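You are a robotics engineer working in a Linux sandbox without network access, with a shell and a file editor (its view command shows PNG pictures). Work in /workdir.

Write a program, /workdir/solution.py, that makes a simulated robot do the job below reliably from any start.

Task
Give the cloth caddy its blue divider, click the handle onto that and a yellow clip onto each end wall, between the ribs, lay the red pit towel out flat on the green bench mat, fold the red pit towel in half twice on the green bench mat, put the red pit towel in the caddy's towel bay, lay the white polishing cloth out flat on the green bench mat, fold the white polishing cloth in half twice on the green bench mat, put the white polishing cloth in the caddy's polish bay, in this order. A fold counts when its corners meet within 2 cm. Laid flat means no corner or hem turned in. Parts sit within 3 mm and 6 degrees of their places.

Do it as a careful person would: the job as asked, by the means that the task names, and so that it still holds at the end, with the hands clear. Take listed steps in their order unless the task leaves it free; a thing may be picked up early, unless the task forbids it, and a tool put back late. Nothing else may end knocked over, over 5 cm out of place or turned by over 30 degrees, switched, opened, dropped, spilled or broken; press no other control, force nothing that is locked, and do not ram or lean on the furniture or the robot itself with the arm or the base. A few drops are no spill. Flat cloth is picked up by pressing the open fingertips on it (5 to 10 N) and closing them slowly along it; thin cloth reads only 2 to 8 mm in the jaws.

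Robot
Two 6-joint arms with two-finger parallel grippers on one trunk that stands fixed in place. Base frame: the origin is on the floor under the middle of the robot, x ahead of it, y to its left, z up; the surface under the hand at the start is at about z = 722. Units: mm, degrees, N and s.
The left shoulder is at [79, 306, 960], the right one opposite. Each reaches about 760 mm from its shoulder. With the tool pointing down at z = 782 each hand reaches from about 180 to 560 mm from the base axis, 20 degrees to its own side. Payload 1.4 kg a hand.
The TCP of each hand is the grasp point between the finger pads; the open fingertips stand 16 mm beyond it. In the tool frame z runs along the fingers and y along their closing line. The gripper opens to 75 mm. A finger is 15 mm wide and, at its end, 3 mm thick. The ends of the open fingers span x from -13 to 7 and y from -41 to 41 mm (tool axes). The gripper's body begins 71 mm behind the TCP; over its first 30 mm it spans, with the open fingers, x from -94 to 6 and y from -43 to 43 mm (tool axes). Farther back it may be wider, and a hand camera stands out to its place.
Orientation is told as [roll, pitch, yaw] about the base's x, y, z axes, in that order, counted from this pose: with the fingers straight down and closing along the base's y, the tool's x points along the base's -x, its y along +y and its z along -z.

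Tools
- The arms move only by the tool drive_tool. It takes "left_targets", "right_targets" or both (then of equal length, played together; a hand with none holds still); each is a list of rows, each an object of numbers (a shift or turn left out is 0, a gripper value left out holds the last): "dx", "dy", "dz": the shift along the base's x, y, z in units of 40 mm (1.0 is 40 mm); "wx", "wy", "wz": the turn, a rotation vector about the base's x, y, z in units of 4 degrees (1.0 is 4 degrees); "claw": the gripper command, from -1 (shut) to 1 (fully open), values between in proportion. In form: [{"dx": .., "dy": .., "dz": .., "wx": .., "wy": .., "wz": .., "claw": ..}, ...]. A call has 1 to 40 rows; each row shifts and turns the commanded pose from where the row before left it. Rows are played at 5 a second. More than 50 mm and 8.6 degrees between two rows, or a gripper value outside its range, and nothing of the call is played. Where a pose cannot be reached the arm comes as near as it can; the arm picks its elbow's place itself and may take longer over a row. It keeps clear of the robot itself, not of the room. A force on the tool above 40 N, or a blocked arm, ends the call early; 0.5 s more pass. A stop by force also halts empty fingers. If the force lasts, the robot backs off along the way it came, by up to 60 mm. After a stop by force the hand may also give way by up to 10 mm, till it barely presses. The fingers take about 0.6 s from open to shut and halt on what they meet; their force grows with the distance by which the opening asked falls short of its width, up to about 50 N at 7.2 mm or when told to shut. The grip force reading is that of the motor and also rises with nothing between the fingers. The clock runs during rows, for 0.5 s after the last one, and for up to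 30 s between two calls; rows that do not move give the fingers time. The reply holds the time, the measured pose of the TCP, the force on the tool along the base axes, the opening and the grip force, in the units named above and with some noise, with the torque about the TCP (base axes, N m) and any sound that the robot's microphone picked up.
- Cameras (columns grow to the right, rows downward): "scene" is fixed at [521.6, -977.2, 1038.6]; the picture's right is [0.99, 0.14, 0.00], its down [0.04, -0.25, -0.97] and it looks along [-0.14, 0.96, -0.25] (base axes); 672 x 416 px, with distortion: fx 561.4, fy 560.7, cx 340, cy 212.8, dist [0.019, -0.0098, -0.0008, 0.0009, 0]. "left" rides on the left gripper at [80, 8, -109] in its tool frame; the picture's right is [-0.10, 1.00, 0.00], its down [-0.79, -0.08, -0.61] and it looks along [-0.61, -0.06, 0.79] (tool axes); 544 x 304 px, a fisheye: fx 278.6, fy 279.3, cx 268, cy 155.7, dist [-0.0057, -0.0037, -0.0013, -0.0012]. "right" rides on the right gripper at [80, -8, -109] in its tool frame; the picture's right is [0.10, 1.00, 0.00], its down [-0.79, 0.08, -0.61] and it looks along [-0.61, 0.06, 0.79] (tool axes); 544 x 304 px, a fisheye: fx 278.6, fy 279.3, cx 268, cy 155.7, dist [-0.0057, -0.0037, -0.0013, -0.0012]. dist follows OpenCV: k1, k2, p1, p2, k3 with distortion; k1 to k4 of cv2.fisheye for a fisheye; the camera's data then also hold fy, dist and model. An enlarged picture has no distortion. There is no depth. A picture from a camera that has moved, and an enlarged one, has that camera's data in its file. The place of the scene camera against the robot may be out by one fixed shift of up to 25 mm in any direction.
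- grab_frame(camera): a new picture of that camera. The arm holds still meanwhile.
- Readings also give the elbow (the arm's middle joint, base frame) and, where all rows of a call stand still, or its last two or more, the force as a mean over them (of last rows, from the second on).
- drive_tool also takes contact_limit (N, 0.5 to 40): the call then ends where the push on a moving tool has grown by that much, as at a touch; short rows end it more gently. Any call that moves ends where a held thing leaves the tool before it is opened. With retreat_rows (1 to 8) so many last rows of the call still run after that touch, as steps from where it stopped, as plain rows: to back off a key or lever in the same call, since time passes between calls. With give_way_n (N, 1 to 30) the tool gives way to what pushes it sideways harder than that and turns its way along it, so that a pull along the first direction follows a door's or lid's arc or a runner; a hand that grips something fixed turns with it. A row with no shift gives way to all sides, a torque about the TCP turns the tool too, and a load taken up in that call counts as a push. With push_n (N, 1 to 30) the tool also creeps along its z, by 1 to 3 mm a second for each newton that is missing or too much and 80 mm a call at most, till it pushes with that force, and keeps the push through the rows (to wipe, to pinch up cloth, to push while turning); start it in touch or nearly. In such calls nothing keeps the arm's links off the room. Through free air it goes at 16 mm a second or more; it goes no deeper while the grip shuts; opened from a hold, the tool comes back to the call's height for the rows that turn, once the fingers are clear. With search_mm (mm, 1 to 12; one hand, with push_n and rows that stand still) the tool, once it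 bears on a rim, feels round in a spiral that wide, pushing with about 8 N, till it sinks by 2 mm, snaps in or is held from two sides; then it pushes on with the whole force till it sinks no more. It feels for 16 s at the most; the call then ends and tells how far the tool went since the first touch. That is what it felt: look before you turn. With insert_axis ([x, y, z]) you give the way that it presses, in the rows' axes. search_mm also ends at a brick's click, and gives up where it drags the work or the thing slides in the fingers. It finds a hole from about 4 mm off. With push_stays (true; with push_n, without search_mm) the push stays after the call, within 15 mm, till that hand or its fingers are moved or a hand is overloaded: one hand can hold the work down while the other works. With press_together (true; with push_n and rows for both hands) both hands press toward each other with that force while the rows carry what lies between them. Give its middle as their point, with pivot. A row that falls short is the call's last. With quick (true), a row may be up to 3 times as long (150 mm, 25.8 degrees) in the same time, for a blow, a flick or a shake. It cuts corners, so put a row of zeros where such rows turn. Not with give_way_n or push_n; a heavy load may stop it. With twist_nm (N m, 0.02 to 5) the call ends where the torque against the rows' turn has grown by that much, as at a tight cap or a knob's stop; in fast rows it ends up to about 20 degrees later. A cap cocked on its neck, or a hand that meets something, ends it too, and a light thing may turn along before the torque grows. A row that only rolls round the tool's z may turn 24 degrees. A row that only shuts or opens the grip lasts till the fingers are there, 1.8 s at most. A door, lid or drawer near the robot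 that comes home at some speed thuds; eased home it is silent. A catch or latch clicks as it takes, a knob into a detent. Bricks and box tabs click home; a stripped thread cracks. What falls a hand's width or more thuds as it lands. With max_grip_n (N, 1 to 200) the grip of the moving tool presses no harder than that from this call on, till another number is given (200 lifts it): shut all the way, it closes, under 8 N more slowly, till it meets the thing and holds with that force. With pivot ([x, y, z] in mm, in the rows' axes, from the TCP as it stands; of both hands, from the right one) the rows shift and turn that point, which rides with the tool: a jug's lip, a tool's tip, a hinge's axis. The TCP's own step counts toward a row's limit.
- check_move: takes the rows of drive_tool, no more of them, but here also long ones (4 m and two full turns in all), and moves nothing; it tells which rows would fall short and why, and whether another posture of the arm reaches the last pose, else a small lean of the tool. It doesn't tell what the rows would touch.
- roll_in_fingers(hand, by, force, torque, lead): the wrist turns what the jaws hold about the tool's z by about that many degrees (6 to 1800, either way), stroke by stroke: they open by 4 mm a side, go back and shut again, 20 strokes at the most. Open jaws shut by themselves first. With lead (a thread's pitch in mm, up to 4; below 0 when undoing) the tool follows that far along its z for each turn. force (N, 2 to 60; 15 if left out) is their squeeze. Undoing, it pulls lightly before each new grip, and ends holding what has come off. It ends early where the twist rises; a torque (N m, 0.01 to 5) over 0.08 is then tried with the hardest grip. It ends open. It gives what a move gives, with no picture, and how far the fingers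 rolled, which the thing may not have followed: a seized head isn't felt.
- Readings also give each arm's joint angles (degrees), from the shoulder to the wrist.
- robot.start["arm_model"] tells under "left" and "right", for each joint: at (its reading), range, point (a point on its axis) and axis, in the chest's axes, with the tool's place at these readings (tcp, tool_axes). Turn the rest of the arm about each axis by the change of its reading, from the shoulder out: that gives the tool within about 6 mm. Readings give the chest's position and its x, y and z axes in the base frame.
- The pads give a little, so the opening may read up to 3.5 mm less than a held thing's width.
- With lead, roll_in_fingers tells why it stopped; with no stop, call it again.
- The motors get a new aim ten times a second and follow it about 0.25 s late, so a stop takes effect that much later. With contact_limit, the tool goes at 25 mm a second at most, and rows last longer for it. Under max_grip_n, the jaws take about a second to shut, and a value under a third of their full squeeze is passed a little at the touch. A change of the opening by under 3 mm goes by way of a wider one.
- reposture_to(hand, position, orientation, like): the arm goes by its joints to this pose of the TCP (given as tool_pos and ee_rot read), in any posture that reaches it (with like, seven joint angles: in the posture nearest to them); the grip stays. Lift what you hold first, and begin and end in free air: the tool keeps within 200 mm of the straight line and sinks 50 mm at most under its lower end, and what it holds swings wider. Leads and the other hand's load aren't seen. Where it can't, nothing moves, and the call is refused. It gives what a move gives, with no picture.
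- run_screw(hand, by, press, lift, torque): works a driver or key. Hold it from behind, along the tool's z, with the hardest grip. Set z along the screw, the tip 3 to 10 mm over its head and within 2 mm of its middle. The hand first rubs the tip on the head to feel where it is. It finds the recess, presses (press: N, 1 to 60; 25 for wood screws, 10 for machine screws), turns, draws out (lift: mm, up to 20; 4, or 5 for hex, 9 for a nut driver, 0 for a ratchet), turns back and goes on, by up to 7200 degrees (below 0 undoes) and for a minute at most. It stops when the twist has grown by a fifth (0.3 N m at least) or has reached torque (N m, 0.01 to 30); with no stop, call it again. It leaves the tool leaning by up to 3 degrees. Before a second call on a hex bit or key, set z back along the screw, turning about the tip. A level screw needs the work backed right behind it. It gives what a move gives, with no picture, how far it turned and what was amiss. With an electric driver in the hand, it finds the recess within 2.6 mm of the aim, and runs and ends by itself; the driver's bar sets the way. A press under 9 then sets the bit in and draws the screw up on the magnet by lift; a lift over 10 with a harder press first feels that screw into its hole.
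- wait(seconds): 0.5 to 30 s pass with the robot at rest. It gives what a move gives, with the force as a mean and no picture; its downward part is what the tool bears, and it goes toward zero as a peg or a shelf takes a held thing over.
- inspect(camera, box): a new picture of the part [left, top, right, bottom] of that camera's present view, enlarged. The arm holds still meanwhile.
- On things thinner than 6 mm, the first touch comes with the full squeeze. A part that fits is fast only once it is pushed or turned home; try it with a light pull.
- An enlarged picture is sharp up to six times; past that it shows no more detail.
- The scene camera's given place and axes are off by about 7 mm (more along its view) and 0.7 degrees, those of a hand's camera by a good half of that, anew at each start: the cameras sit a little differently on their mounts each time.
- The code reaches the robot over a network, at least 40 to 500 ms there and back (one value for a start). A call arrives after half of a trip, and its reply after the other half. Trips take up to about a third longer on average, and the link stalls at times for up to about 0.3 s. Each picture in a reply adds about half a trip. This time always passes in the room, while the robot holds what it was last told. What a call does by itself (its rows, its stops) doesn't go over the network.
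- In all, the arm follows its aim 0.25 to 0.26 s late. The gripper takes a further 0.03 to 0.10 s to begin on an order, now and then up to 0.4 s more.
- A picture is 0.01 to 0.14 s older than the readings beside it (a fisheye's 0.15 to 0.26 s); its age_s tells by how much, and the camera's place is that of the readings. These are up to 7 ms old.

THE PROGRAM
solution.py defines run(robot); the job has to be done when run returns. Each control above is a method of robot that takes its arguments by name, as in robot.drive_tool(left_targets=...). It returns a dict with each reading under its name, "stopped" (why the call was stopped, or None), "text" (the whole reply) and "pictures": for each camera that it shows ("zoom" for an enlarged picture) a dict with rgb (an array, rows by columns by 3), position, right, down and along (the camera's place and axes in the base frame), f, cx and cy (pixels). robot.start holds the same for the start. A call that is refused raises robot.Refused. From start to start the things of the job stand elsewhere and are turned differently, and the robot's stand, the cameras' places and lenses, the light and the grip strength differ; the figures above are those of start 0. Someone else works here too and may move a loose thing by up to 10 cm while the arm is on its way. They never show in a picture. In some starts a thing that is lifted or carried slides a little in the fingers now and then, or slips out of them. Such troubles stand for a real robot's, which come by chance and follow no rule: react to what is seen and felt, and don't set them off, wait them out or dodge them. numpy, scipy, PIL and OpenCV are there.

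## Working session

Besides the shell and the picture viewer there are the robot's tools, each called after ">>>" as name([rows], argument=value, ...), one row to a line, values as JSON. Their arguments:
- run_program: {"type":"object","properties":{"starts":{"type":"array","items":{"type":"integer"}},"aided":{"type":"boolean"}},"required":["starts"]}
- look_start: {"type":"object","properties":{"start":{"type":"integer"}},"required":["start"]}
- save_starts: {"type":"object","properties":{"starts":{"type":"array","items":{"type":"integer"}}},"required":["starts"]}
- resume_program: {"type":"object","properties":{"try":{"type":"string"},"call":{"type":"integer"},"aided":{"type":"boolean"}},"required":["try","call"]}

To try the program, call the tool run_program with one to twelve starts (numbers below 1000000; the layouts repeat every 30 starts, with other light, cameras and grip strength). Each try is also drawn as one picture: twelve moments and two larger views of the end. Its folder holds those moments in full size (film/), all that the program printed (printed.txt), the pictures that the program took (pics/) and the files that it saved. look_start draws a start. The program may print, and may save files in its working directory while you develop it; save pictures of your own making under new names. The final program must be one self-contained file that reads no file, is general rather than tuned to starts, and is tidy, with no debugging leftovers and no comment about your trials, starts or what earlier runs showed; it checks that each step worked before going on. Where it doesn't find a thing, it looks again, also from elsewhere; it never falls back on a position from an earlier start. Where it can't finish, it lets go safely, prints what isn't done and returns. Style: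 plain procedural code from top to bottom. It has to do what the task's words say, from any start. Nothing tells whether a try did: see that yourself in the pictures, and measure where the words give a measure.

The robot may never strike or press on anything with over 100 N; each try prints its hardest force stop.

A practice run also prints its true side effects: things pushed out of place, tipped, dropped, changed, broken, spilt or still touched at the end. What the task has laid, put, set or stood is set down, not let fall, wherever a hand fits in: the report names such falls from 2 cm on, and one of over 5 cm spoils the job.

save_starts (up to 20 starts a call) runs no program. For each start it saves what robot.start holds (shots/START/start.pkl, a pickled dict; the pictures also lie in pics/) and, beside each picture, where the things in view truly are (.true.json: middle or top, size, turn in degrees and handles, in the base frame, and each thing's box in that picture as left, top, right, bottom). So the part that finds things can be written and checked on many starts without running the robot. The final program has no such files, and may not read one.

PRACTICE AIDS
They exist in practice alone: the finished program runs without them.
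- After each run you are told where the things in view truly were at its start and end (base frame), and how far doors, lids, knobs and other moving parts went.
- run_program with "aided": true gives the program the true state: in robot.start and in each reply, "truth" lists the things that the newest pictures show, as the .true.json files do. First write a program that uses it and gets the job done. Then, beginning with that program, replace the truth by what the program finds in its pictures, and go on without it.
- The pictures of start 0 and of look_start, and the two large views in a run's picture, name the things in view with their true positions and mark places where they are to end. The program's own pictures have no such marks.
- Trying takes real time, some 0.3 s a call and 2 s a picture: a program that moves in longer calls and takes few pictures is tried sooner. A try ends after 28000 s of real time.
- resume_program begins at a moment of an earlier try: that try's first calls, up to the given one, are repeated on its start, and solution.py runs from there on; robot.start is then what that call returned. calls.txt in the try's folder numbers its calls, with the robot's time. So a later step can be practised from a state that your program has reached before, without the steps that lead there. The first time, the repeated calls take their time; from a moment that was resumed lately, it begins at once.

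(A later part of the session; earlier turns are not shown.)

```bash
cd /workdir; cat > t1.py <<'E'
import json,pickle,glob
for s in range(30):
    th={}
    for c in ['scene','left','right']:
        for t in json.load(open(f'shots/{s}/pics/000_{c}.true.json'))['things']:
            th[(t['name'],tuple(t.get('centre',t.get('top'))))]=t
    st=pickle.load(open(f'shots/{s}/start.pkl','rb'))
    print('==',s, st['left_tool_pos'],st['right_tool_pos'],st['pictures']['scene']['position'], st['chest position'])
    for k in sorted(th):
        t=th[k]
        print('   ',k,t.get('size'),t.get('yaw'),t.get('lies_open'),t.get('top_z'))
E
python3 t1.py; python3 -c "
import pickle
st=pickle.load(open('shots/0/start.pkl','rb'))
for k,v in st.items():
    if k!='pictures': print(k,v)
print({k:(v if k!='rgb' else v.shape) for k,v in st['pictures']['left'].items()})
"
```

```text
== 0 [385.2, 421.6, 941.4] [317.9, -292.4, 1002.9] [ 521.6 -977.2 1038.6] [0.1, 0.1, 959.9]
    ('blue divider', (625.0, -100.0, 757.0)) [171.0, 4.0, 62.0] -90.0 None None
    ("caddy's polish bay", (371.0, 93.0, 726.0)) [168.0, 166.0] -90.0 None None
    ("caddy's towel bay", (549.0, 93.0, 726.0)) [168.0, 166.0] -90.0 None None
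    ('carrying handle', (335.0, 93.0, 736.0)) [82.0, 20.0, 20.0] -90.0 None None
    ('cloth caddy', (460.0, 93.0, 744.0)) [178.0, 363.0, 44.0] -90.0 None None
    ('folded blue t-shirt', (685.0, 367.0, 732.0)) [215.0, 244.0, 21.0] -91.0 None None
    ('folded blue t-shirt', (688.0, 364.0, 753.0)) [215.0, 244.0, 21.0] -89.0 None None
    ('green bench mat', (435.0, -175.0, 724.0)) [326.0, 316.0] -90.0 None None
    ('green club t-shirt', (418.0, 356.0, 748.0)) None None 0.22 805.0
    ('red pit towel', (673.0, -449.0, 739.0)) None None 0.4 770.0
    ('white polishing cloth', (355.0, -444.0, 739.0)) None None 0.25 777.0
    ('yellow label clip', (412.0, 131.0, 735.0)) [36.0, 11.0, 18.0] -90.0 None None
    ('yellow label clip', (426.0, 54.0, 735.0)) [36.0, 11.0, 18.0] 91.0 None None
== 1 [269.0, -26.2, 942.8] [264.4, -292.2, 1003.5] [ 352.1  609.  1236.4] [-0.0, -0.1, 959.9]
    ('blue divider', (575.0, -150.0, 757.0)) [171.0, 4.0, 62.0] -90.0 None None
    ("caddy's polish bay", (321.0, 43.0, 726.0)) [168.0, 166.0] -90.0 None None
    ("caddy's towel bay", (499.0, 43.0, 726.0)) [168.0, 166.0] -90.0 None None
    ('carrying handle', (285.0, 43.0, 736.0)) [82.0, 20.0, 20.0] -90.0 None None
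    ('cloth caddy', (410.0, 43.0, 744.0)) [178.0, 363.0, 44.0] -90.0 None None
    ('green bench mat', (385.0, -225.0, 724.0)) [326.0, 316.0] -90.0 None None
    ('green club t-shirt', (367.0, 307.0, 748.0)) None None 0.22 805.0
    ('red pit towel', (607.0, -461.0, 740.0)) None None 0.44 784.0
    ('white polishing cloth', (372.0, -487.0, 737.0)) None None 0.26 764.0
    ('yellow label clip', (347.0, 64.0, 735.0)) [36.0, 11.0, 18.0] 147.0 None None
    ('yellow label clip', (362.0, 5.0, 735.0)) [36.0, 11.0, 18.0] -90.0 None None
== 2 [385.6, 422.3, 941.9] [278.5, -280.7, 982.0] [ 809.9 -793.  1198.9] [-0.0, -0.1, 960.0]
    ('blue divider', (625.0, -100.0, 757.0)) [171.0, 4.0, 62.0] -90.0 None None
    ("caddy's polish bay", (371.0, 93.0, 726.0)) [168.0, 166.0] -90.0 None None
    ("caddy's towel bay", (549.0, 93.0, 726.0)) [168.0, 166.0] -90.0 None None
    ('carrying handle', (360.0, 104.0, 736.0)) [82.0, 20.0, 20.0] -96.0 None None
    ('cloth caddy', (460.0, 93.0, 744.0)) [178.0, 363.0, 44.0] -90.0 None None
    ('folded blue t-shirt', (685.0, 368.0, 732.0)) [215.0, 244.0, 21.0] -91.0 None None
    ('folded blue t-shirt', (688.0, 364.0, 753.0)) [215.0, 244.0, 21.0] -89.0 None None
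    ('green bench mat', (435.0, -175.0, 724.0)) [326.0, 316.0] -90.0 None None
    ('green club t-shirt', (417.0, 357.0, 748.0)) None None 0.22 805.0
    ('red pit towel', (631.0, -401.0, 735.0)) None None 0.54 769.0
    ('white polishing cloth', (337.0, -419.0, 741.0)) None None 0.24 789.0
    ('yellow label clip', (412.0, 55.0, 735.0)) [36.0, 11.0, 18.0] -90.0 None None
    ('yellow label clip', (412.0, 131.0, 735.0)) [36.0, 11.0, 18.0] -90.0 None None
== 3 [270.4, -37.7, 943.5] [266.1, -293.3, 1019.8] [ 737.9  521.9 1154.4] [0.0, -0.1, 959.9]
    ('blue divider', (575.0, -150.0, 757.0)) [171.0, 4.0, 62.0] -90.0 None None
    ("caddy's polish bay", (321.0, 43.0, 726.0)) [168.0, 166.0] -90.0 None None
    ("caddy's towel bay", (499.0, 43.0, 726.0)) [168.0, 166.0] -90.0 None None
    ('carrying handle', (285.0, 43.0, 736.0)) [82.0, 20.0, 20.0] -90.0 None None
    ('cloth caddy', (410.0, 43.0, 744.0)) [178.0, 363.0, 44.0] -90.0 None None
    ('green bench mat', (385.0, -225.0, 724.0)) [326.0, 316.0] -90.0 None None
    ('green club t-shirt', (367.0, 307.0, 748.0)) None None 0.22 805.0
    ('red pit towel', (543.0, -477.0, 737.0)) None None 0.52 772.0
    ('white polishing cloth', (321.0, -480.0, 740.0)) None None 0.27 783.0
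    ('yellow label clip', (362.0, 81.0, 735.0)) [36.0, 11.0, 18.0] -90.0 None None
    ('yellow label clip', (377.0, -8.0, 735.0)) [36.0, 11.0, 18.0] -49.0 None None
== 4 [269.4, -26.4, 970.6] [323.8, -439.0, 940.9] [ 377.6  636.9 1149.7] [0.0, -0.1, 960.0]
    ('blue divider', (575.0, -150.0, 757.0)) [171.0, 4.0, 62.0] -90.0 None None
    ("caddy's polish bay", (321.0, 43.0, 726.0)) [168.0, 166.0] -90.0 None None
    ("caddy's towel bay", (499.0, 43.0, 726.0)) [168.0, 166.0] -90.0 None None
    ('carrying handle', (285.0, 43.0, 736.0)) [82.0, 20.0, 20.0] -90.0 None None
    ('cloth caddy', (410.0, 43.0, 744.0)) [178.0, 363.0, 44.0] -90.0 None None
    ('green bench mat', (385.0, -225.0, 724.0)) [326.0, 316.0] -90.0 None None
    ('green club t-shirt', (368.0, 306.0, 748.0)) None None 0.22 805.0
    ('red pit towel', (609.0, -449.0, 737.0)) None None 0.51 776.0
    ('white polishing cloth', (357.0, -480.0, 738.0)) None None 0.29 769.0
    ('yellow label clip', (362.0, 5.0, 735.0)) [36.0, 11.0, 18.0] -90.0 None None
    ('yellow label clip', (362.0, 81.0, 735.0)) [36.0, 11.0, 18.0] -90.0 None None
== 5 [385.4, 421.6, 941.8] [261.2, -294.4, 939.2] [ 852.1 -780.4 1157.6] [0.2, 0.0, 960.0]
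    ('blue divider', (625.0, -100.0, 757.0)) [171.0, 4.0, 62.0] -90.0 None None
    ("caddy's polish bay", (371.0, 93.0, 726.0)) [168.0, 166.0] -90.0 None None
    ("caddy's towel bay", (549.0, 93.0, 726.0)) [168.0, 166.0] -90.0 None None
    ('carrying handle', (335.0, 93.0, 736.0)) [82.0, 20.0, 20.0] -90.0 None None
    ('cloth caddy', (460.0, 93.0, 744.0)) [178.0, 363.0, 44.0] -90.0 None None
    ('folded blue t-shirt', (685.0, 368.0, 732.0)) [215.0, 244.0, 21.0] -91.0 None None
    ('folded blue t-shirt', (688.0, 364.0, 753.0)) [215.0, 244.0, 21.0] -89.0 None None
    ('green bench mat', (435.0, -175.0, 724.0)) [326.0, 316.0] -90.0 None None
    ('green club t-shirt', (417.0, 357.0, 748.0)) None None 0.22 805.0
    ('red pit towel', (590.0, -450.0, 739.0)) None None 0.47 780.0
    ('white polishing cloth', (351.0, -456.0, 739.0)) None None 0.27 773.0
    ('yellow label clip', (397.0, 69.0, 735.0)) [36.0, 11.0, 18.0] 35.0 None None
    ('yellow label clip', (412.0, 131.0, 735.0)) [36.0, 11.0, 18.0] -90.0 None None
== 6 [395.6, 391.4, 942.4] [280.4, -277.1, 968.6] [ 618.7 -923.2 1269.4] [0.1, -0.0, 959.9]
    ('blue divider', (625.0, -150.0, 757.0)) [171.0, 4.0, 62.0] -90.0 None None
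    ("caddy's polish bay", (371.0, 43.0, 726.0)) [168.0, 166.0] -90.0 None None
    ("caddy's towel bay", (549.0, 43.0, 726.0)) [168.0, 166.0] -90.0 None None
    ('carrying handle', (352.0, 33.0, 736.0)) [82.0, 20.0, 20.0] -176.0 None None
    ('cloth caddy', (460.0, 43.0, 744.0)) [178.0, 363.0, 44.0] -90.0 None None
    ('folded blue t-shirt', (685.0, 318.0, 732.0)) [215.0, 244.0, 21.0] -91.0 None None
    ('folded blue t-shirt', (688.0, 314.0, 753.0)) [215.0, 244.0, 21.0] -89.0 None None
    ('green bench mat', (435.0, -225.0, 724.0)) [326.0, 316.0] -90.0 None None
    ('green club t-shirt', (417.0, 307.0, 748.0)) None None 0.22 805.0
    ('red pit towel', (655.0, -497.0, 740.0)) None None 0.38 776.0
    ('white polishing cloth', (399.0, -492.0, 739.0)) None None 0.24 781.0
    ('yellow label clip', (412.0, 5.0, 735.0)) [36.0, 11.0, 18.0] -90.0 None None
    ('yellow label clip', (412.0, 81.0, 735.0)) [36.0, 11.0, 18.0] -90.0 None None
== 7 [392.0, 406.6, 940.7] [305.4, -301.2, 940.3] [ 800.4  689.2 1149.2] [0.0, 0.1, 959.9]
    ('blue divider', (575.0, -100.0, 757.0)) [171.0, 4.0, 62.0] -90.0 None None
    ("caddy's polish bay", (321.0, 93.0, 726.0)) [168.0, 166.0] -90.0 None None
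    ("caddy's towel bay", (499.0, 93.0, 726.0)) [168.0, 166.0] -90.0 None None
    ('carrying handle', (288.0, 76.0, 736.0)) [82.0, 20.0, 20.0] -16.0 None None
    ('cloth caddy', (410.0, 93.0, 744.0)) [178.0, 363.0, 44.0] -90.0 None None
    ('folded blue t-shirt', (635.0, 368.0, 732.0)) [215.0, 244.0, 21.0] -91.0 None None
    ('folded blue t-shirt', (638.0, 364.0, 753.0)) [215.0, 244.0, 21.0] -89.0 None None
    ('green bench mat', (385.0, -175.0, 724.0)) [326.0, 316.0] -90.0 None None
    ('green club t-shirt', (367.0, 357.0, 748.0)) None None 0.22 805.0
    ('red pit towel', (594.0, -452.0, 738.0)) None None 0.51 779.0
    ('white polishing cloth', (303.0, -438.0, 738.0)) None None 0.27 772.0
    ('yellow label clip', (363.0, 91.0, 735.0)) [36.0, 11.0, 18.0] -122.0 None None
    ('yellow label clip', (368.0, 32.0, 735.0)) [36.0, 11.0, 18.0] -1.0 None None
== 8 [390.2, 422.5, 934.7] [295.4, -261.6, 940.4] [ 811.8  670.4 1248. ] [0.0, 0.1, 960.0]
    ('blue divider', (625.0, -100.0, 757.0)) [171.0, 4.0, 62.0] -90.0 None None
    ("caddy's polish bay", (371.0, 93.0, 726.0)) [168.0, 166.0] -90.0 None None
    ("caddy's towel bay", (549.0, 93.0, 726.0)) [168.0, 166.0] -90.0 None None
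    ('carrying handle', (326.0, 102.0, 736.0)) [82.0, 20.0, 20.0] -132.0 None None
    ('cloth caddy', (460.0, 93.0, 744.0)) [178.0, 363.0, 44.0] -90.0 None None
    ('folded blue t-shirt', (685.0, 367.0, 732.0)) [215.0, 244.0, 21.0] -91.0 None None
    ('folded blue t-shirt', (688.0, 364.0, 753.0)) [215.0, 244.0, 21.0] -89.0 None None
    ('green bench mat', (435.0, -175.0, 724.0)) [326.0, 316.0] -90.0 None None
    ('green club t-shirt', (418.0, 356.0, 748.0)) None None 0.22 805.0
    ('red pit towel', (643.0, -384.0, 739.0)) None None 0.49 778.0
    ('white polishing cloth', (357.0, -440.0, 739.0)) None None 0.26 779.0
    ('yellow label clip', (429.0, 57.0, 735.0)) [36.0, 11.0, 18.0] -141.0 None None
    ('yellow label clip', (445.0, 120.0, 735.0)) [36.0, 11.0, 18.0] 1.0 None None
== 9 [385.9, 420.3, 941.7] [312.9, -239.2, 988.2] [  23.1 -861.9 1237.2] [0.1, 0.0, 960.1]
    ('blue divider', (625.0, -100.0, 757.0)) [171.0, 4.0, 62.0] -90.0 None None
    ("caddy's polish bay", (371.0, 93.0, 726.0)) [168.0, 166.0] -90.0 None None
    ("caddy's towel bay", (549.0, 93.0, 726.0)) [168.0, 166.0] -90.0 None None
    ('carrying handle', (335.0, 93.0, 736.0)) [82.0, 20.0, 20.0] -90.0 None None
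    ('cloth caddy', (460.0, 93.0, 744.0)) [178.0, 363.0, 44.0] -90.0 None None
    ('folded blue t-shirt', (685.0, 367.0, 732.0)) [215.0, 244.0, 21.0] -91.0 None None
    ('folded blue t-shirt', (688.0, 364.0, 753.0)) [215.0, 244.0, 21.0] -89.0 None None
    ('green bench mat', (435.0, -175.0, 724.0)) [326.0, 316.0] -90.0 None None
    ('green club t-shirt', (418.0, 356.0, 748.0)) None None 0.22 805.0
    ('red pit towel', (596.0, -425.0, 737.0)) None None 0.5 776.0
    ('white polishing cloth', (363.0, -426.0, 738.0)) None None 0.25 775.0
    ('yellow label clip', (412.0, 55.0, 735.0)) [36.0, 11.0, 18.0] -90.0 None None
    ('yellow label clip', (426.0, 115.0, 735.0)) [36.0, 11.0, 18.0] -166.0 None None
== 10 [396.7, 389.1, 940.9] [302.2, -363.9, 940.4] [  166.7 -1000.5  1076.3] [-0.0, -0.1, 960.1]
    ('blue divider', (625.0, -150.0, 757.0)) [171.0, 4.0, 62.0] -90.0 None None
    ("caddy's polish bay", (371.0, 43.0, 726.0)) [168.0, 166.0] -90.0 None None
    ("caddy's towel bay", (549.0, 43.0, 726.0)) [168.0, 166.0] -90.0 None None
    ('carrying handle', (335.0, 43.0, 736.0)) [82.0, 20.0, 20.0] -90.0 None None
    ('cloth caddy', (460.0, 43.0, 744.0)) [178.0, 363.0, 44.0] -90.0 None None
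    ('folded blue t-shirt', (685.0, 318.0, 732.0)) [215.0, 244.0, 21.0] -91.0 None None
    ('folded blue t-shirt', (688.0, 314.0, 753.0)) [215.0, 244.0, 21.0] -89.0 None None
    ('green bench mat', (435.0, -225.0, 724.0)) [326.0, 316.0] -90.0 None None
    ('green club t-shirt', (417.0, 307.0, 748.0)) None None 0.22 805.0
    ('red pit towel', (610.0, -511.0, 739.0)) None None 0.46 778.0
    ('white polishing cloth', (364.0, -480.0, 740.0)) None None 0.27 777.0
    ('yellow label clip', (397.0, -13.0, 735.0)) [36.0, 11.0, 18.0] 123.0 None None
    ('yellow label clip', (400.0, 38.0, 735.0)) [36.0, 11.0, 18.0] 175.0 None None
== 11 [400.5, 393.3, 934.3] [329.0, -385.9, 976.8] [-206.3 -834.  1089.9] [0.2, 0.1, 959.9]
    ('blue divider', (625.0, -150.0, 757.0)) [171.0, 4.0, 62.0] -90.0 None None
    ("caddy's polish bay", (371.0, 43.0, 726.0)) [168.0, 166.0] -90.0 None None
    ("caddy's towel bay", (549.0, 43.0, 726.0)) [168.0, 166.0] -90.0 None None
    ('carrying handle', (365.0, 57.0, 736.0)) [82.0, 20.0, 20.0] -88.0 None None
    ('cloth caddy', (460.0, 43.0, 744.0)) [178.0, 363.0, 44.0] -90.0 None None
    ('folded blue t-shirt', (685.0, 317.0, 732.0)) [215.0, 244.0, 21.0] -91.0 None None
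    ('folded blue t-shirt', (688.0, 314.0, 753.0)) [215.0, 244.0, 21.0] -89.0 None None
    ('green bench mat', (435.0, -225.0, 724.0)) [326.0, 316.0] -90.0 None None
    ('green club t-shirt', (418.0, 306.0, 748.0)) None None 0.22 805.0
    ('red pit towel', (630.0, -479.0, 735.0)) None None 0.54 767.0
    ('white polishing cloth', (400.0, -476.0, 739.0)) None None 0.25 776.0
    ('yellow label clip', (412.0, 5.0, 735.0)) [36.0, 11.0, 18.0] -90.0 None None
    ('yellow label clip', (412.0, 81.0, 735.0)) [36.0, 11.0, 18.0] -90.0 None None
== 12 [403.0, 375.5, 937.5] [300.8, -436.6, 968.3] [ 676.2 -864.  1267.3] [0.1, 0.1, 960.1]
    ('blue divider', (575.0, -150.0, 757.0)) [171.0, 4.0, 62.0] -90.0 None None
    ("caddy's polish bay", (321.0, 43.0, 726.0)) [168.0, 166.0] -90.0 None None
    ("caddy's towel bay", (499.0, 43.0, 726.0)) [168.0, 166.0] -90.0 None None
    ('carrying handle', (285.0, 43.0, 736.0)) [82.0, 20.0, 20.0] -90.0 None None
    ('cloth caddy', (410.0, 43.0, 744.0)) [178.0, 363.0, 44.0] -90.0 None None
    ('folded blue t-shirt', (635.0, 317.0, 732.0)) [215.0, 244.0, 21.0] -91.0 None None
    ('folded blue t-shirt', (638.0, 314.0, 753.0)) [215.0, 244.0, 21.0] -89.0 None None
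    ('green bench mat', (385.0, -225.0, 724.0)) [326.0, 316.0] -90.0 None None
    ('green club t-shirt', (368.0, 306.0, 748.0)) None None 0.22 805.0
    ('red pit towel', (603.0, -456.0, 738.0)) None None 0.46 769.0
    ('white polishing cloth', (351.0, -498.0, 738.0)) None None 0.26 773.0
    ('yellow label clip', (362.0, 5.0, 735.0)) [36.0, 11.0, 18.0] -90.0 None None
    ('yellow label clip', (362.0, 81.0, 735.0)) [36.0, 11.0, 18.0] -90.0 None None
== 13 [386.8, 420.2, 940.7] [378.3, -367.8, 940.3] [ 627.6  811.5 1055.1] [-0.0, -0.1, 960.0]
    ('blue divider', (625.0, -100.0, 757.0)) [171.0, 4.0, 62.0] -90.0 None None
    ("caddy's polish bay", (371.0, 93.0, 726.0)) [168.0, 166.0] -90.0 None None
    ("caddy's towel bay", (549.0, 93.0, 726.0)) [168.0, 166.0] -90.0 None None
    ('carrying handle', (324.0, 75.0, 736.0)) [82.0, 20.0, 20.0] -90.0 None None
    ('cloth caddy', (460.0, 93.0, 744.0)) [178.0, 363.0, 44.0] -90.0 None None
    ('folded blue t-shirt', (685.0, 367.0, 732.0)) [215.0, 244.0, 21.0] -91.0 None None
    ('folded blue t-shirt', (688.0, 364.0, 753.0)) [215.0, 244.0, 21.0] -89.0 None None
    ('green bench mat', (435.0, -175.0, 724.0)) [326.0, 316.0] -90.0 None None
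    ('green club t-shirt', (418.0, 356.0, 748.0)) None None 0.22 805.0
    ('red pit towel', (594.0, -380.0, 739.0)) None None 0.48 780.0
< truncated lines 189-260 >
...11.0, 18.0] -90.0 None None
== 19 [270.4, -36.8, 943.5] [321.7, -385.8, 940.7] [ 363.2  627.7 1175.9] [0.0, 0.0, 960.1]
    ('blue divider', (575.0, -150.0, 757.0)) [171.0, 4.0, 62.0] -90.0 None None
    ("caddy's polish bay", (321.0, 43.0, 726.0)) [168.0, 166.0] -90.0 None None
    ("caddy's towel bay", (499.0, 43.0, 726.0)) [168.0, 166.0] -90.0 None None
    ('carrying handle', (285.0, 43.0, 736.0)) [82.0, 20.0, 20.0] -90.0 None None
    ('cloth caddy', (410.0, 43.0, 744.0)) [178.0, 363.0, 44.0] -90.0 None None
    ('green bench mat', (385.0, -225.0, 724.0)) [326.0, 316.0] -90.0 None None
    ('green club t-shirt', (368.0, 306.0, 748.0)) None None 0.22 805.0
    ('red pit towel', (617.0, -459.0, 739.0)) None None 0.46 780.0
    ('white polishing cloth', (390.0, -507.0, 739.0)) None None 0.24 778.0
    ('yellow label clip', (352.0, 15.0, 735.0)) [36.0, 11.0, 18.0] -179.0 None None
    ('yellow label clip', (362.0, 81.0, 735.0)) [36.0, 11.0, 18.0] -90.0 None None
== 20 [397.7, 389.4, 942.0] [306.6, -301.5, 1020.5] [   27.5 -1300.3  1259.7] [0.0, 0.0, 960.0]
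    ('blue divider', (625.0, -150.0, 757.0)) [171.0, 4.0, 62.0] -90.0 None None
    ("caddy's polish bay", (371.0, 43.0, 726.0)) [168.0, 166.0] -90.0 None None
    ("caddy's towel bay", (549.0, 43.0, 726.0)) [168.0, 166.0] -90.0 None None
    ('carrying handle', (333.0, 35.0, 736.0)) [82.0, 20.0, 20.0] -177.0 None None
    ('cloth caddy', (460.0, 43.0, 744.0)) [178.0, 363.0, 44.0] -90.0 None None
    ('folded blue t-shirt', (685.0, 317.0, 732.0)) [215.0, 244.0, 21.0] -91.0 None None
    ('folded blue t-shirt', (688.0, 314.0, 753.0)) [215.0, 244.0, 21.0] -89.0 None None
    ('green bench mat', (435.0, -225.0, 724.0)) [326.0, 316.0] -90.0 None None
    ('green club t-shirt', (418.0, 306.0, 748.0)) None None 0.22 805.0
    ('red pit towel', (644.0, -502.0, 739.0)) None None 0.4 771.0
    ('white polishing cloth', (348.0, -461.0, 739.0)) None None 0.27 778.0
    ('yellow label clip', (412.0, 5.0, 735.0)) [36.0, 11.0, 18.0] -90.0 None None
    ('yellow label clip', (417.0, 57.0, 735.0)) [36.0, 11.0, 18.0] 59.0 None None
== 21 [406.9, 377.4, 936.6] [235.9, -345.7, 962.1] [ 723.8  673.2 1198.9] [0.0, -0.0, 960.0]
    ('blue divider', (575.0, -150.0, 757.0)) [171.0, 4.0, 62.0] -90.0 None None
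    ("caddy's polish bay", (321.0, 43.0, 726.0)) [168.0, 166.0] -90.0 None None
    ("caddy's towel bay", (499.0, 43.0, 726.0)) [168.0, 166.0] -90.0 None None
    ('carrying handle', (306.0, 29.0, 736.0)) [82.0, 20.0, 20.0] -142.0 None None
    ('cloth caddy', (410.0, 43.0, 744.0)) [178.0, 363.0, 44.0] -90.0 None None
    ('folded blue t-shirt', (635.0, 318.0, 732.0)) [215.0, 244.0, 21.0] -91.0 None None
    ('folded blue t-shirt', (638.0, 314.0, 753.0)) [215.0, 244.0, 21.0] -89.0 None None
    ('green bench mat', (385.0, -225.0, 724.0)) [326.0, 316.0] -90.0 None None
    ('green club t-shirt', (367.0, 307.0, 748.0)) None None 0.22 805.0
    ('red pit towel', (580.0, -441.0, 737.0)) None None 0.53 778.0
    ('white polishing cloth', (342.0, -482.0, 739.0)) None None 0.25 772.0
    ('yellow label clip', (362.0, 81.0, 735.0)) [36.0, 11.0, 18.0] -90.0 None None
    ('yellow label clip', (378.0, -27.0, 735.0)) [36.0, 11.0, 18.0] -38.0 None None
== 22 [271.2, 29.8, 941.7] [346.6, -347.7, 941.2] [ 674.5  593.2 1191.5] [-0.1, 0.1, 960.0]
    ('blue divider', (575.0, -100.0, 757.0)) [171.0, 4.0, 62.0] -90.0 None None
    ("caddy's polish bay", (321.0, 93.0, 726.0)) [168.0, 166.0] -90.0 None None
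    ("caddy's towel bay", (499.0, 93.0, 726.0)) [168.0, 166.0] -90.0 None None
    ('carrying handle', (257.0, 110.0, 736.0)) [82.0, 20.0, 20.0] -72.0 None None
    ('cloth caddy', (410.0, 93.0, 744.0)) [178.0, 363.0, 44.0] -90.0 None None
    ('green bench mat', (385.0, -175.0, 724.0)) [326.0, 316.0] -90.0 None None
    ('green club t-shirt', (368.0, 356.0, 748.0)) None None 0.22 805.0
    ('red pit towel', (548.0, -412.0, 736.0)) None None 0.55 770.0
    ('white polishing cloth', (331.0, -421.0, 739.0)) None None 0.24 775.0
    ('yellow label clip', (362.0, 131.0, 735.0)) [36.0, 11.0, 18.0] -90.0 None None
    ('yellow label clip', (366.0, 74.0, 735.0)) [36.0, 11.0, 18.0] 37.0 None None
== 23 [272.9, -6.1, 943.3] [307.9, -348.8, 1020.6] [ 796.9  503.6 1085.7] [-0.2, 0.1, 960.1]
    ('blue divider', (575.0, -150.0, 757.0)) [171.0, 4.0, 62.0] -90.0 None None
    ("caddy's polish bay", (321.0, 43.0, 726.0)) [168.0, 166.0] -90.0 None None
    ("caddy's towel bay", (499.0, 43.0, 726.0)) [168.0, 166.0] -90.0 None None
    ('carrying handle', (285.0, 43.0, 736.0)) [82.0, 20.0, 20.0] -90.0 None None
    ('cloth caddy', (410.0, 43.0, 744.0)) [178.0, 363.0, 44.0] -90.0 None None
    ('green bench mat', (385.0, -225.0, 724.0)) [326.0, 316.0] -90.0 None None
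    ('green club t-shirt', (368.0, 306.0, 748.0)) None None 0.22 805.0
    ('red pit towel', (560.0, -455.0, 737.0)) None None 0.53 778.0
    ('white polishing cloth', (304.0, -498.0, 739.0)) None None 0.24 776.0
    ('yellow label clip', (362.0, 5.0, 735.0)) [36.0, 11.0, 18.0] -90.0 None None
    ('yellow label clip', (362.0, 81.0, 735.0)) [36.0, 11.0, 18.0] -90.0 None None
== 24 [381.3, 429.7, 942.7] [341.5, -290.0, 940.2] [ 829.1  708.6 1224.6] [-0.1, 0.1, 959.8]
    ('blue divider', (675.0, -100.0, 757.0)) [171.0, 4.0, 62.0] -90.0 None None
    ("caddy's polish bay", (421.0, 93.0, 726.0)) [168.0, 166.0] -90.0 None None
    ("caddy's towel bay", (599.0, 93.0, 726.0)) [168.0, 166.0] -90.0 None None
    ('carrying handle', (385.0, 93.0, 736.0)) [82.0, 20.0, 20.0] -90.0 None None
    ('cloth caddy', (510.0, 93.0, 744.0)) [178.0, 363.0, 44.0] -90.0 None None
    ('folded blue t-shirt', (735.0, 367.0, 732.0)) [215.0, 244.0, 21.0] -91.0 None None
    ('folded blue t-shirt', (738.0, 364.0, 753.0)) [215.0, 244.0, 21.0] -89.0 None None
    ('green bench mat', (485.0, -175.0, 724.0)) [326.0, 316.0] -90.0 None None
    ('green club t-shirt', (468.0, 356.0, 748.0)) None None 0.22 805.0
    ('red pit towel', (667.0, -427.0, 736.0)) None None 0.51 780.0
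    ('white polishing cloth', (436.0, -417.0, 739.0)) None None 0.27 773.0
    ('yellow label clip', (462.0, 131.0, 735.0)) [36.0, 11.0, 18.0] -90.0 None None
    ('yellow label clip', (467.0, 35.0, 735.0)) [36.0, 11.0, 18.0] -94.0 None None
== 25 [407.1, 370.3, 941.3] [301.9, -360.7, 979.3] [ 757.9  702.5 1109.3] [0.1, 0.1, 960.0]
    ('blue divider', (625.0, -200.0, 757.0)) [171.0, 4.0, 62.0] -90.0 None None
    ("caddy's polish bay", (371.0, -7.0, 726.0)) [168.0, 166.0] -90.0 None None
    ("caddy's towel bay", (549.0, -7.0, 726.0)) [168.0, 166.0] -90.0 None None
    ('carrying handle', (346.0, -19.0, 736.0)) [82.0, 20.0, 20.0] -2.0 None None
    ('cloth caddy', (460.0, -7.0, 744.0)) [178.0, 363.0, 44.0] -90.0 None None
    ('folded blue t-shirt', (685.0, 267.0, 732.0)) [215.0, 244.0, 21.0] -91.0 None None
    ('folded blue t-shirt', (688.0, 264.0, 753.0)) [215.0, 244.0, 21.0] -89.0 None None
    ('green bench mat', (435.0, -275.0, 724.0)) [326.0, 316.0] -90.0 None None
    ('green club t-shirt', (418.0, 256.0, 748.0)) None None 0.22 805.0
    ('red pit towel', (622.0, -510.0, 738.0)) None None 0.47 768.0
    ('white polishing cloth', (358.0, -521.0, 739.0)) None None 0.25 779.0
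    ('yellow label clip', (412.0, -45.0, 735.0)) [36.0, 11.0, 18.0] -90.0 None None
    ('yellow label clip', (412.0, 31.0, 735.0)) [36.0, 11.0, 18.0] -90.0 None None
== 26 [407.7, 378.3, 940.3] [303.5, -411.7, 940.5] [ 617.4 -888.4 1270.4] [-0.1, -0.1, 959.8]
    ('blue divider', (575.0, -150.0, 757.0)) [171.0, 4.0, 62.0] -90.0 None None
    ("caddy's polish bay", (321.0, 43.0, 726.0)) [168.0, 166.0] -90.0 None None
    ("caddy's towel bay", (499.0, 43.0, 726.0)) [168.0, 166.0] -90.0 None None
    ('carrying handle', (285.0, 43.0, 736.0)) [82.0, 20.0, 20.0] -90.0 None None
    ('cloth caddy', (410.0, 43.0, 744.0)) [178.0, 363.0, 44.0] -90.0 None None
    ('folded blue t-shirt', (635.0, 317.0, 732.0)) [215.0, 244.0, 21.0] -91.0 None None
    ('folded blue t-shirt', (638.0, 314.0, 753.0)) [215.0, 244.0, 21.0] -89.0 None None
    ('green bench mat', (385.0, -225.0, 724.0)) [326.0, 316.0] -90.0 None None
    ('green club t-shirt', (368.0, 306.0, 748.0)) None None 0.22 805.0
    ('red pit towel', (544.0, -430.0, 740.0)) None None 0.45 780.0
    ('white polishing cloth', (345.0, -521.0, 739.0)) None None 0.28 778.0
    ('yellow label clip', (362.0, 5.0, 735.0)) [36.0, 11.0, 18.0] -90.0 None None
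    ('yellow label clip', (362.0, 81.0, 735.0)) [36.0, 11.0, 18.0] -90.0 None None
== 27 [385.5, 421.4, 942.0] [300.4, -255.8, 1005.4] [ 647.9  788.3 1136. ] [-0.1, 0.1, 960.1]
    ('blue divider', (625.0, -100.0, 757.0)) [171.0, 4.0, 62.0] -90.0 None None
    ("caddy's polish bay", (371.0, 93.0, 726.0)) [168.0, 166.0] -90.0 None None
    ("caddy's towel bay", (549.0, 93.0, 726.0)) [168.0, 166.0] -90.0 None None
    ('carrying handle', (335.0, 93.0, 736.0)) [82.0, 20.0, 20.0] -90.0 None None
    ('cloth caddy', (460.0, 93.0, 744.0)) [178.0, 363.0, 44.0] -90.0 None None
    ('folded blue t-shirt', (685.0, 367.0, 732.0)) [215.0, 244.0, 21.0] -91.0 None None
    ('folded blue t-shirt', (688.0, 364.0, 753.0)) [215.0, 244.0, 21.0] -89.0 None None
    ('green bench mat', (435.0, -175.0, 724.0)) [326.0, 316.0] -90.0 None None
    ('green club t-shirt', (418.0, 356.0, 748.0)) None None 0.22 805.0
    ('red pit towel', (623.0, -420.0, 739.0)) None None 0.45 778.0
    ('white polishing cloth', (349.0, -442.0, 739.0)) None None 0.26 776.0
    ('yellow label clip', (412.0, 55.0, 735.0)) [36.0, 11.0, 18.0] -90.0 None None
    ('yellow label clip', (428.0, 118.0, 735.0)) [36.0, 11.0, 18.0] -108.0 None None
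== 28 [404.8, 376.4, 935.1] [352.7, -438.4, 941.0] [ -50.5 -940.5 1130.8] [-0.0, 0.1, 960.2]
    ('blue divider', (575.0, -150.0, 757.0)) [171.0, 4.0, 62.0] -90.0 None None
    ("caddy's polish bay", (321.0, 43.0, 726.0)) [168.0, 166.0] -90.0 None None
    ("caddy's towel bay", (499.0, 43.0, 726.0)) [168.0, 166.0] -90.0 None None
    ('carrying handle', (285.0, 43.0, 736.0)) [82.0, 20.0, 20.0] -90.0 None None
    ('cloth caddy', (410.0, 43.0, 744.0)) [178.0, 363.0, 44.0] -90.0 None None
    ('folded blue t-shirt', (635.0, 317.0, 732.0)) [215.0, 244.0, 21.0] -91.0 None None
    ('folded blue t-shirt', (638.0, 314.0, 753.0)) [215.0, 244.0, 21.0] -89.0 None None
    ('green bench mat', (385.0, -225.0, 724.0)) [326.0, 316.0] -90.0 None None
    ('green club t-shirt', (368.0, 306.0, 748.0)) None None 0.22 805.0
    ('red pit towel', (632.0, -489.0, 737.0)) None None 0.52 777.0
    ('white polishing cloth', (324.0, -478.0, 738.0)) None None 0.27 770.0
    ('yellow label clip', (346.0, 2.0, 735.0)) [36.0, 11.0, 18.0] 81.0 None None
    ('yellow label clip', (362.0, 81.0, 735.0)) [36.0, 11.0, 18.0] -90.0 None None
== 29 [392.0, 404.1, 940.3] [286.6, -327.0, 939.6] [ 650.2  799.3 1095.5] [-0.1, -0.2, 960.1]
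    ('blue divider', (675.0, -150.0, 757.0)) [171.0, 4.0, 62.0] -90.0 None None
    ("caddy's polish bay", (421.0, 43.0, 726.0)) [168.0, 166.0] -90.0 None None
    ("caddy's towel bay", (599.0, 43.0, 726.0)) [168.0, 166.0] -90.0 None None
    ('carrying handle', (372.0, 44.0, 736.0)) [82.0, 20.0, 20.0] -93.0 None None
    ('cloth caddy', (510.0, 43.0, 744.0)) [178.0, 363.0, 44.0] -90.0 None None
    ('folded blue t-shirt', (735.0, 318.0, 732.0)) [215.0, 244.0, 21.0] -91.0 None None
    ('folded blue t-shirt', (738.0, 314.0, 753.0)) [215.0, 244.0, 21.0] -89.0 None None
    ('green bench mat', (485.0, -225.0, 724.0)) [326.0, 316.0] -90.0 None None
    ('green club t-shirt', (467.0, 307.0, 748.0)) None None 0.22 805.0
    ('red pit towel', (635.0, -517.0, 739.0)) None None 0.46 774.0
    ('white polishing cloth', (416.0, -490.0, 740.0)) None None 0.25 778.0
    ('yellow label clip', (462.0, 5.0, 735.0)) [36.0, 11.0, 18.0] -90.0 None None
    ('yellow label clip', (462.0, 81.0, 735.0)) [36.0, 11.0, 18.0] -90.0 None None
stopped None
text time_s: 0.0
left_tool_pos: [385.2, 421.6, 941.4]
left_ee_rot: [0.8, -0.4, 0.7]
left_wrist_force: [-0.1, 0.5, 0.4]
left_moment: [0.04, -0.02, -0.02]
left_opening: 74.8
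left_grasp_force: 0.0
left_joint angles: [-18.1, 25.7, 0.0, 81.7, 72.0, 90.6, -17.4]
left_elbow: [187.9, 340.9, 1198.8]
right_tool_pos: [317.9, -292.4, 1002.9]
right_ee_rot: [0.5, -0.2, 0.0]
right_wrist_force: [-0.2, -0.2, 0.6]
right_moment: [0.01, -0.01, 0.04]
right_opening: 75.3
right_grasp_force: 0.1
right_joint angles: [1.2, 6.5, 0.0, 92.5, 80.8, 89.5, 1.2]
right_elbow: [111.0, -297.1, 1226.2]
chest position: [0.1, 0.1, 959.9]
chest axes: [[1.0, -0.0004, 0.0], [0.0004, 1.0, 0.0], [0.0, 0.0, 1.0]]
time_s 0.0
left_tool_pos [385.2, 421.6, 941.4]
left_ee_rot [0.8, -0.4, 0.7]
left_wrist_force [-0.1, 0.5, 0.4]
left_moment [0.04, -0.02, -0.02]
left_opening 74.8
left_grasp_force 0.0
left_joint angles [-18.1, 25.7, 0.0, 81.7, 72.0, 90.6, -17.4]
left_elbow [187.9, 340.9, 1198.8]
right_tool_pos [317.9, -292.4, 1002.9]
right_ee_rot [0.5, -0.2, 0.0]
right_wrist_force [-0.2, -0.2, 0.6]
right_moment [0.01, -0.01, 0.04]
right_opening 75.3
right_grasp_force 0.1
right_joint angles [1.2, 6.5, 0.0, 92.5, 80.8, 89.5, 1.2]
right_elbow [111.0, -297.1, 1226.2]
chest position [0.1, 0.1, 959.9]
chest axes [[1.0, -0.0004, 0.0], [0.0004, 1.0, 0.0], [0.0, 0.0, 1.0]]
arm_model {'left': {'at': [-18.08, 25.7, 0.0, 81.67, 71.99, 90.64, -17.37], 'range': [[-148.0, 173.0], [-88.0, 118.0], [0.0, 0.0], [2.0, 175.0], [-88.0, 88.0], [2.0, 178.0], [-118.0, 118.0]], 'point': [[60.0, 300.0, -40.9], [79.0, 306.2, 0.0], [79.0, 306.2, 0.0], [187.8, 341.7, 237.9], [427.2, 419.8, 222.0], [465.5, 432.4, 148.5], [428.2, 420.6, 112.7]], 'axis': [[0.0, 0.0, -1.0], [-0.3103, 0.9506, 0.0], [0.0, 0.0, 0.0], [-0.3103, 0.9506, 0.0], [-0.3103, 0.9506, 0.0], [0.9506, 0.3103, 0.0113], [-0.0073, -0.014, 0.9999]], 'slides': [False, False, False, False, False, False, False], 'tcp': [385.2, 421.9, -18.6], 'tool_axes': [[-0.9999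, -0.0124, -0.0075], [-0.0125, 0.9998, 0.014], [0.0073, 0.014, -0.9999]]}, 'right': {'at': [1.21, 6.5, 0.0, 92.47, 80.8, 89.53, 1.16], 'range': [[-148.0, 173.0], [-88.0, 118.0], [0.0, 0.0], [2.0, 175.0], [-88.0, 88.0], [2.0, 178.0], [-118.0, 118.0]], 'point': [[60.0, -300.0, -40.9], [80.0, -299.6, 0.0], [80.0, -299.6, 0.0], [109.9, -298.9, 262.3], [361.2, -293.6, 283.4], [401.0, -292.8, 209.6], [361.6, -293.3, 174.1]], 'axis': [[0.0, 0.0, 1.0], [-0.0212, 0.9998, 0.0], [0.0, 0.0, 0.0], [-0.0212, 0.9998, 0.0], [-0.0212, 0.9998, 0.0], [-0.9998, -0.0212, -0.0042], [0.004, 0.0083, -1.0]], 'slides': [False, False, False, False, False, False, False], 'tcp': [318.1, -292.3, 42.9], 'tool_axes': [[-1.0, -0.001, -0.004], [-0.001, 1.0, 0.0083], [0.004, 0.0083, -1.0]]}}
{'position': array([ 304.8,  425.6, 1050. ]), 'right': array([0.0868, 0.9961, 0.0143]), 'down': array([ 0.7839, -0.0771,  0.616 ]), 'along': array([ 0.6148, -0.0423, -0.7876]), 'f': 278.6, 'cx': 268.0, 'cy': 155.7, 'fy': 279.3, 'dist': array([-0.0057, -0.0037, -0.0013, -0.0012]), 'model': 'fisheye', 'age_s': 0.192, 'rgb': (304, 544, 3)}
```

```bash
cd /workdir; mkdir -p v; cat > mont.py <<'E'
import sys,cv2,numpy as np
def mont(ims,out,cols=3,scale=1.0,labels=None):
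    ims=[cv2.imread(i) if isinstance(i,str) else i for i in ims]
    ims=[cv2.resize(i,None,fx=scale,fy=scale,interpolation=cv2.INTER_AREA if scale<1 else cv2.INTER_CUBIC) for i in ims]
    h=max(i.shape[0] for i in ims);w=max(i.shape[1] for i in ims)
    rows=(len(ims)+cols-1)//cols
    M=np.zeros((rows*h,cols*w,3),np.uint8)
    for k,i in enumerate(ims):
        i=i.copy()
        if labels: cv2.putText(i,str(labels[k]),(4,14),cv2.FONT_HERSHEY_SIMPLEX,0.45,(0,255,255),1)
        M[k//cols*h:k//cols*h+i.shape[0],k%cols*w:k%cols*w+i.shape[1]]=i
    cv2.imwrite(out,M)
if __name__=='__main__':
    mont(sys.argv[4:],sys.argv[1],int(sys.argv[2]),float(sys.argv[3]),[a[-22:] for a in sys.argv[4:]])
E
python3 mont.py v/a.png 3 0.9 shots/{1,2,3,6,9,11,20,24,25}/pics/000_scene.png; python3 mont.py v/b.png 3 1 shots/{1,3,22}/pics/000_left.png shots/{1,2,4,9,24,25}/pics/000_right.png
```

```text
(no output)
```

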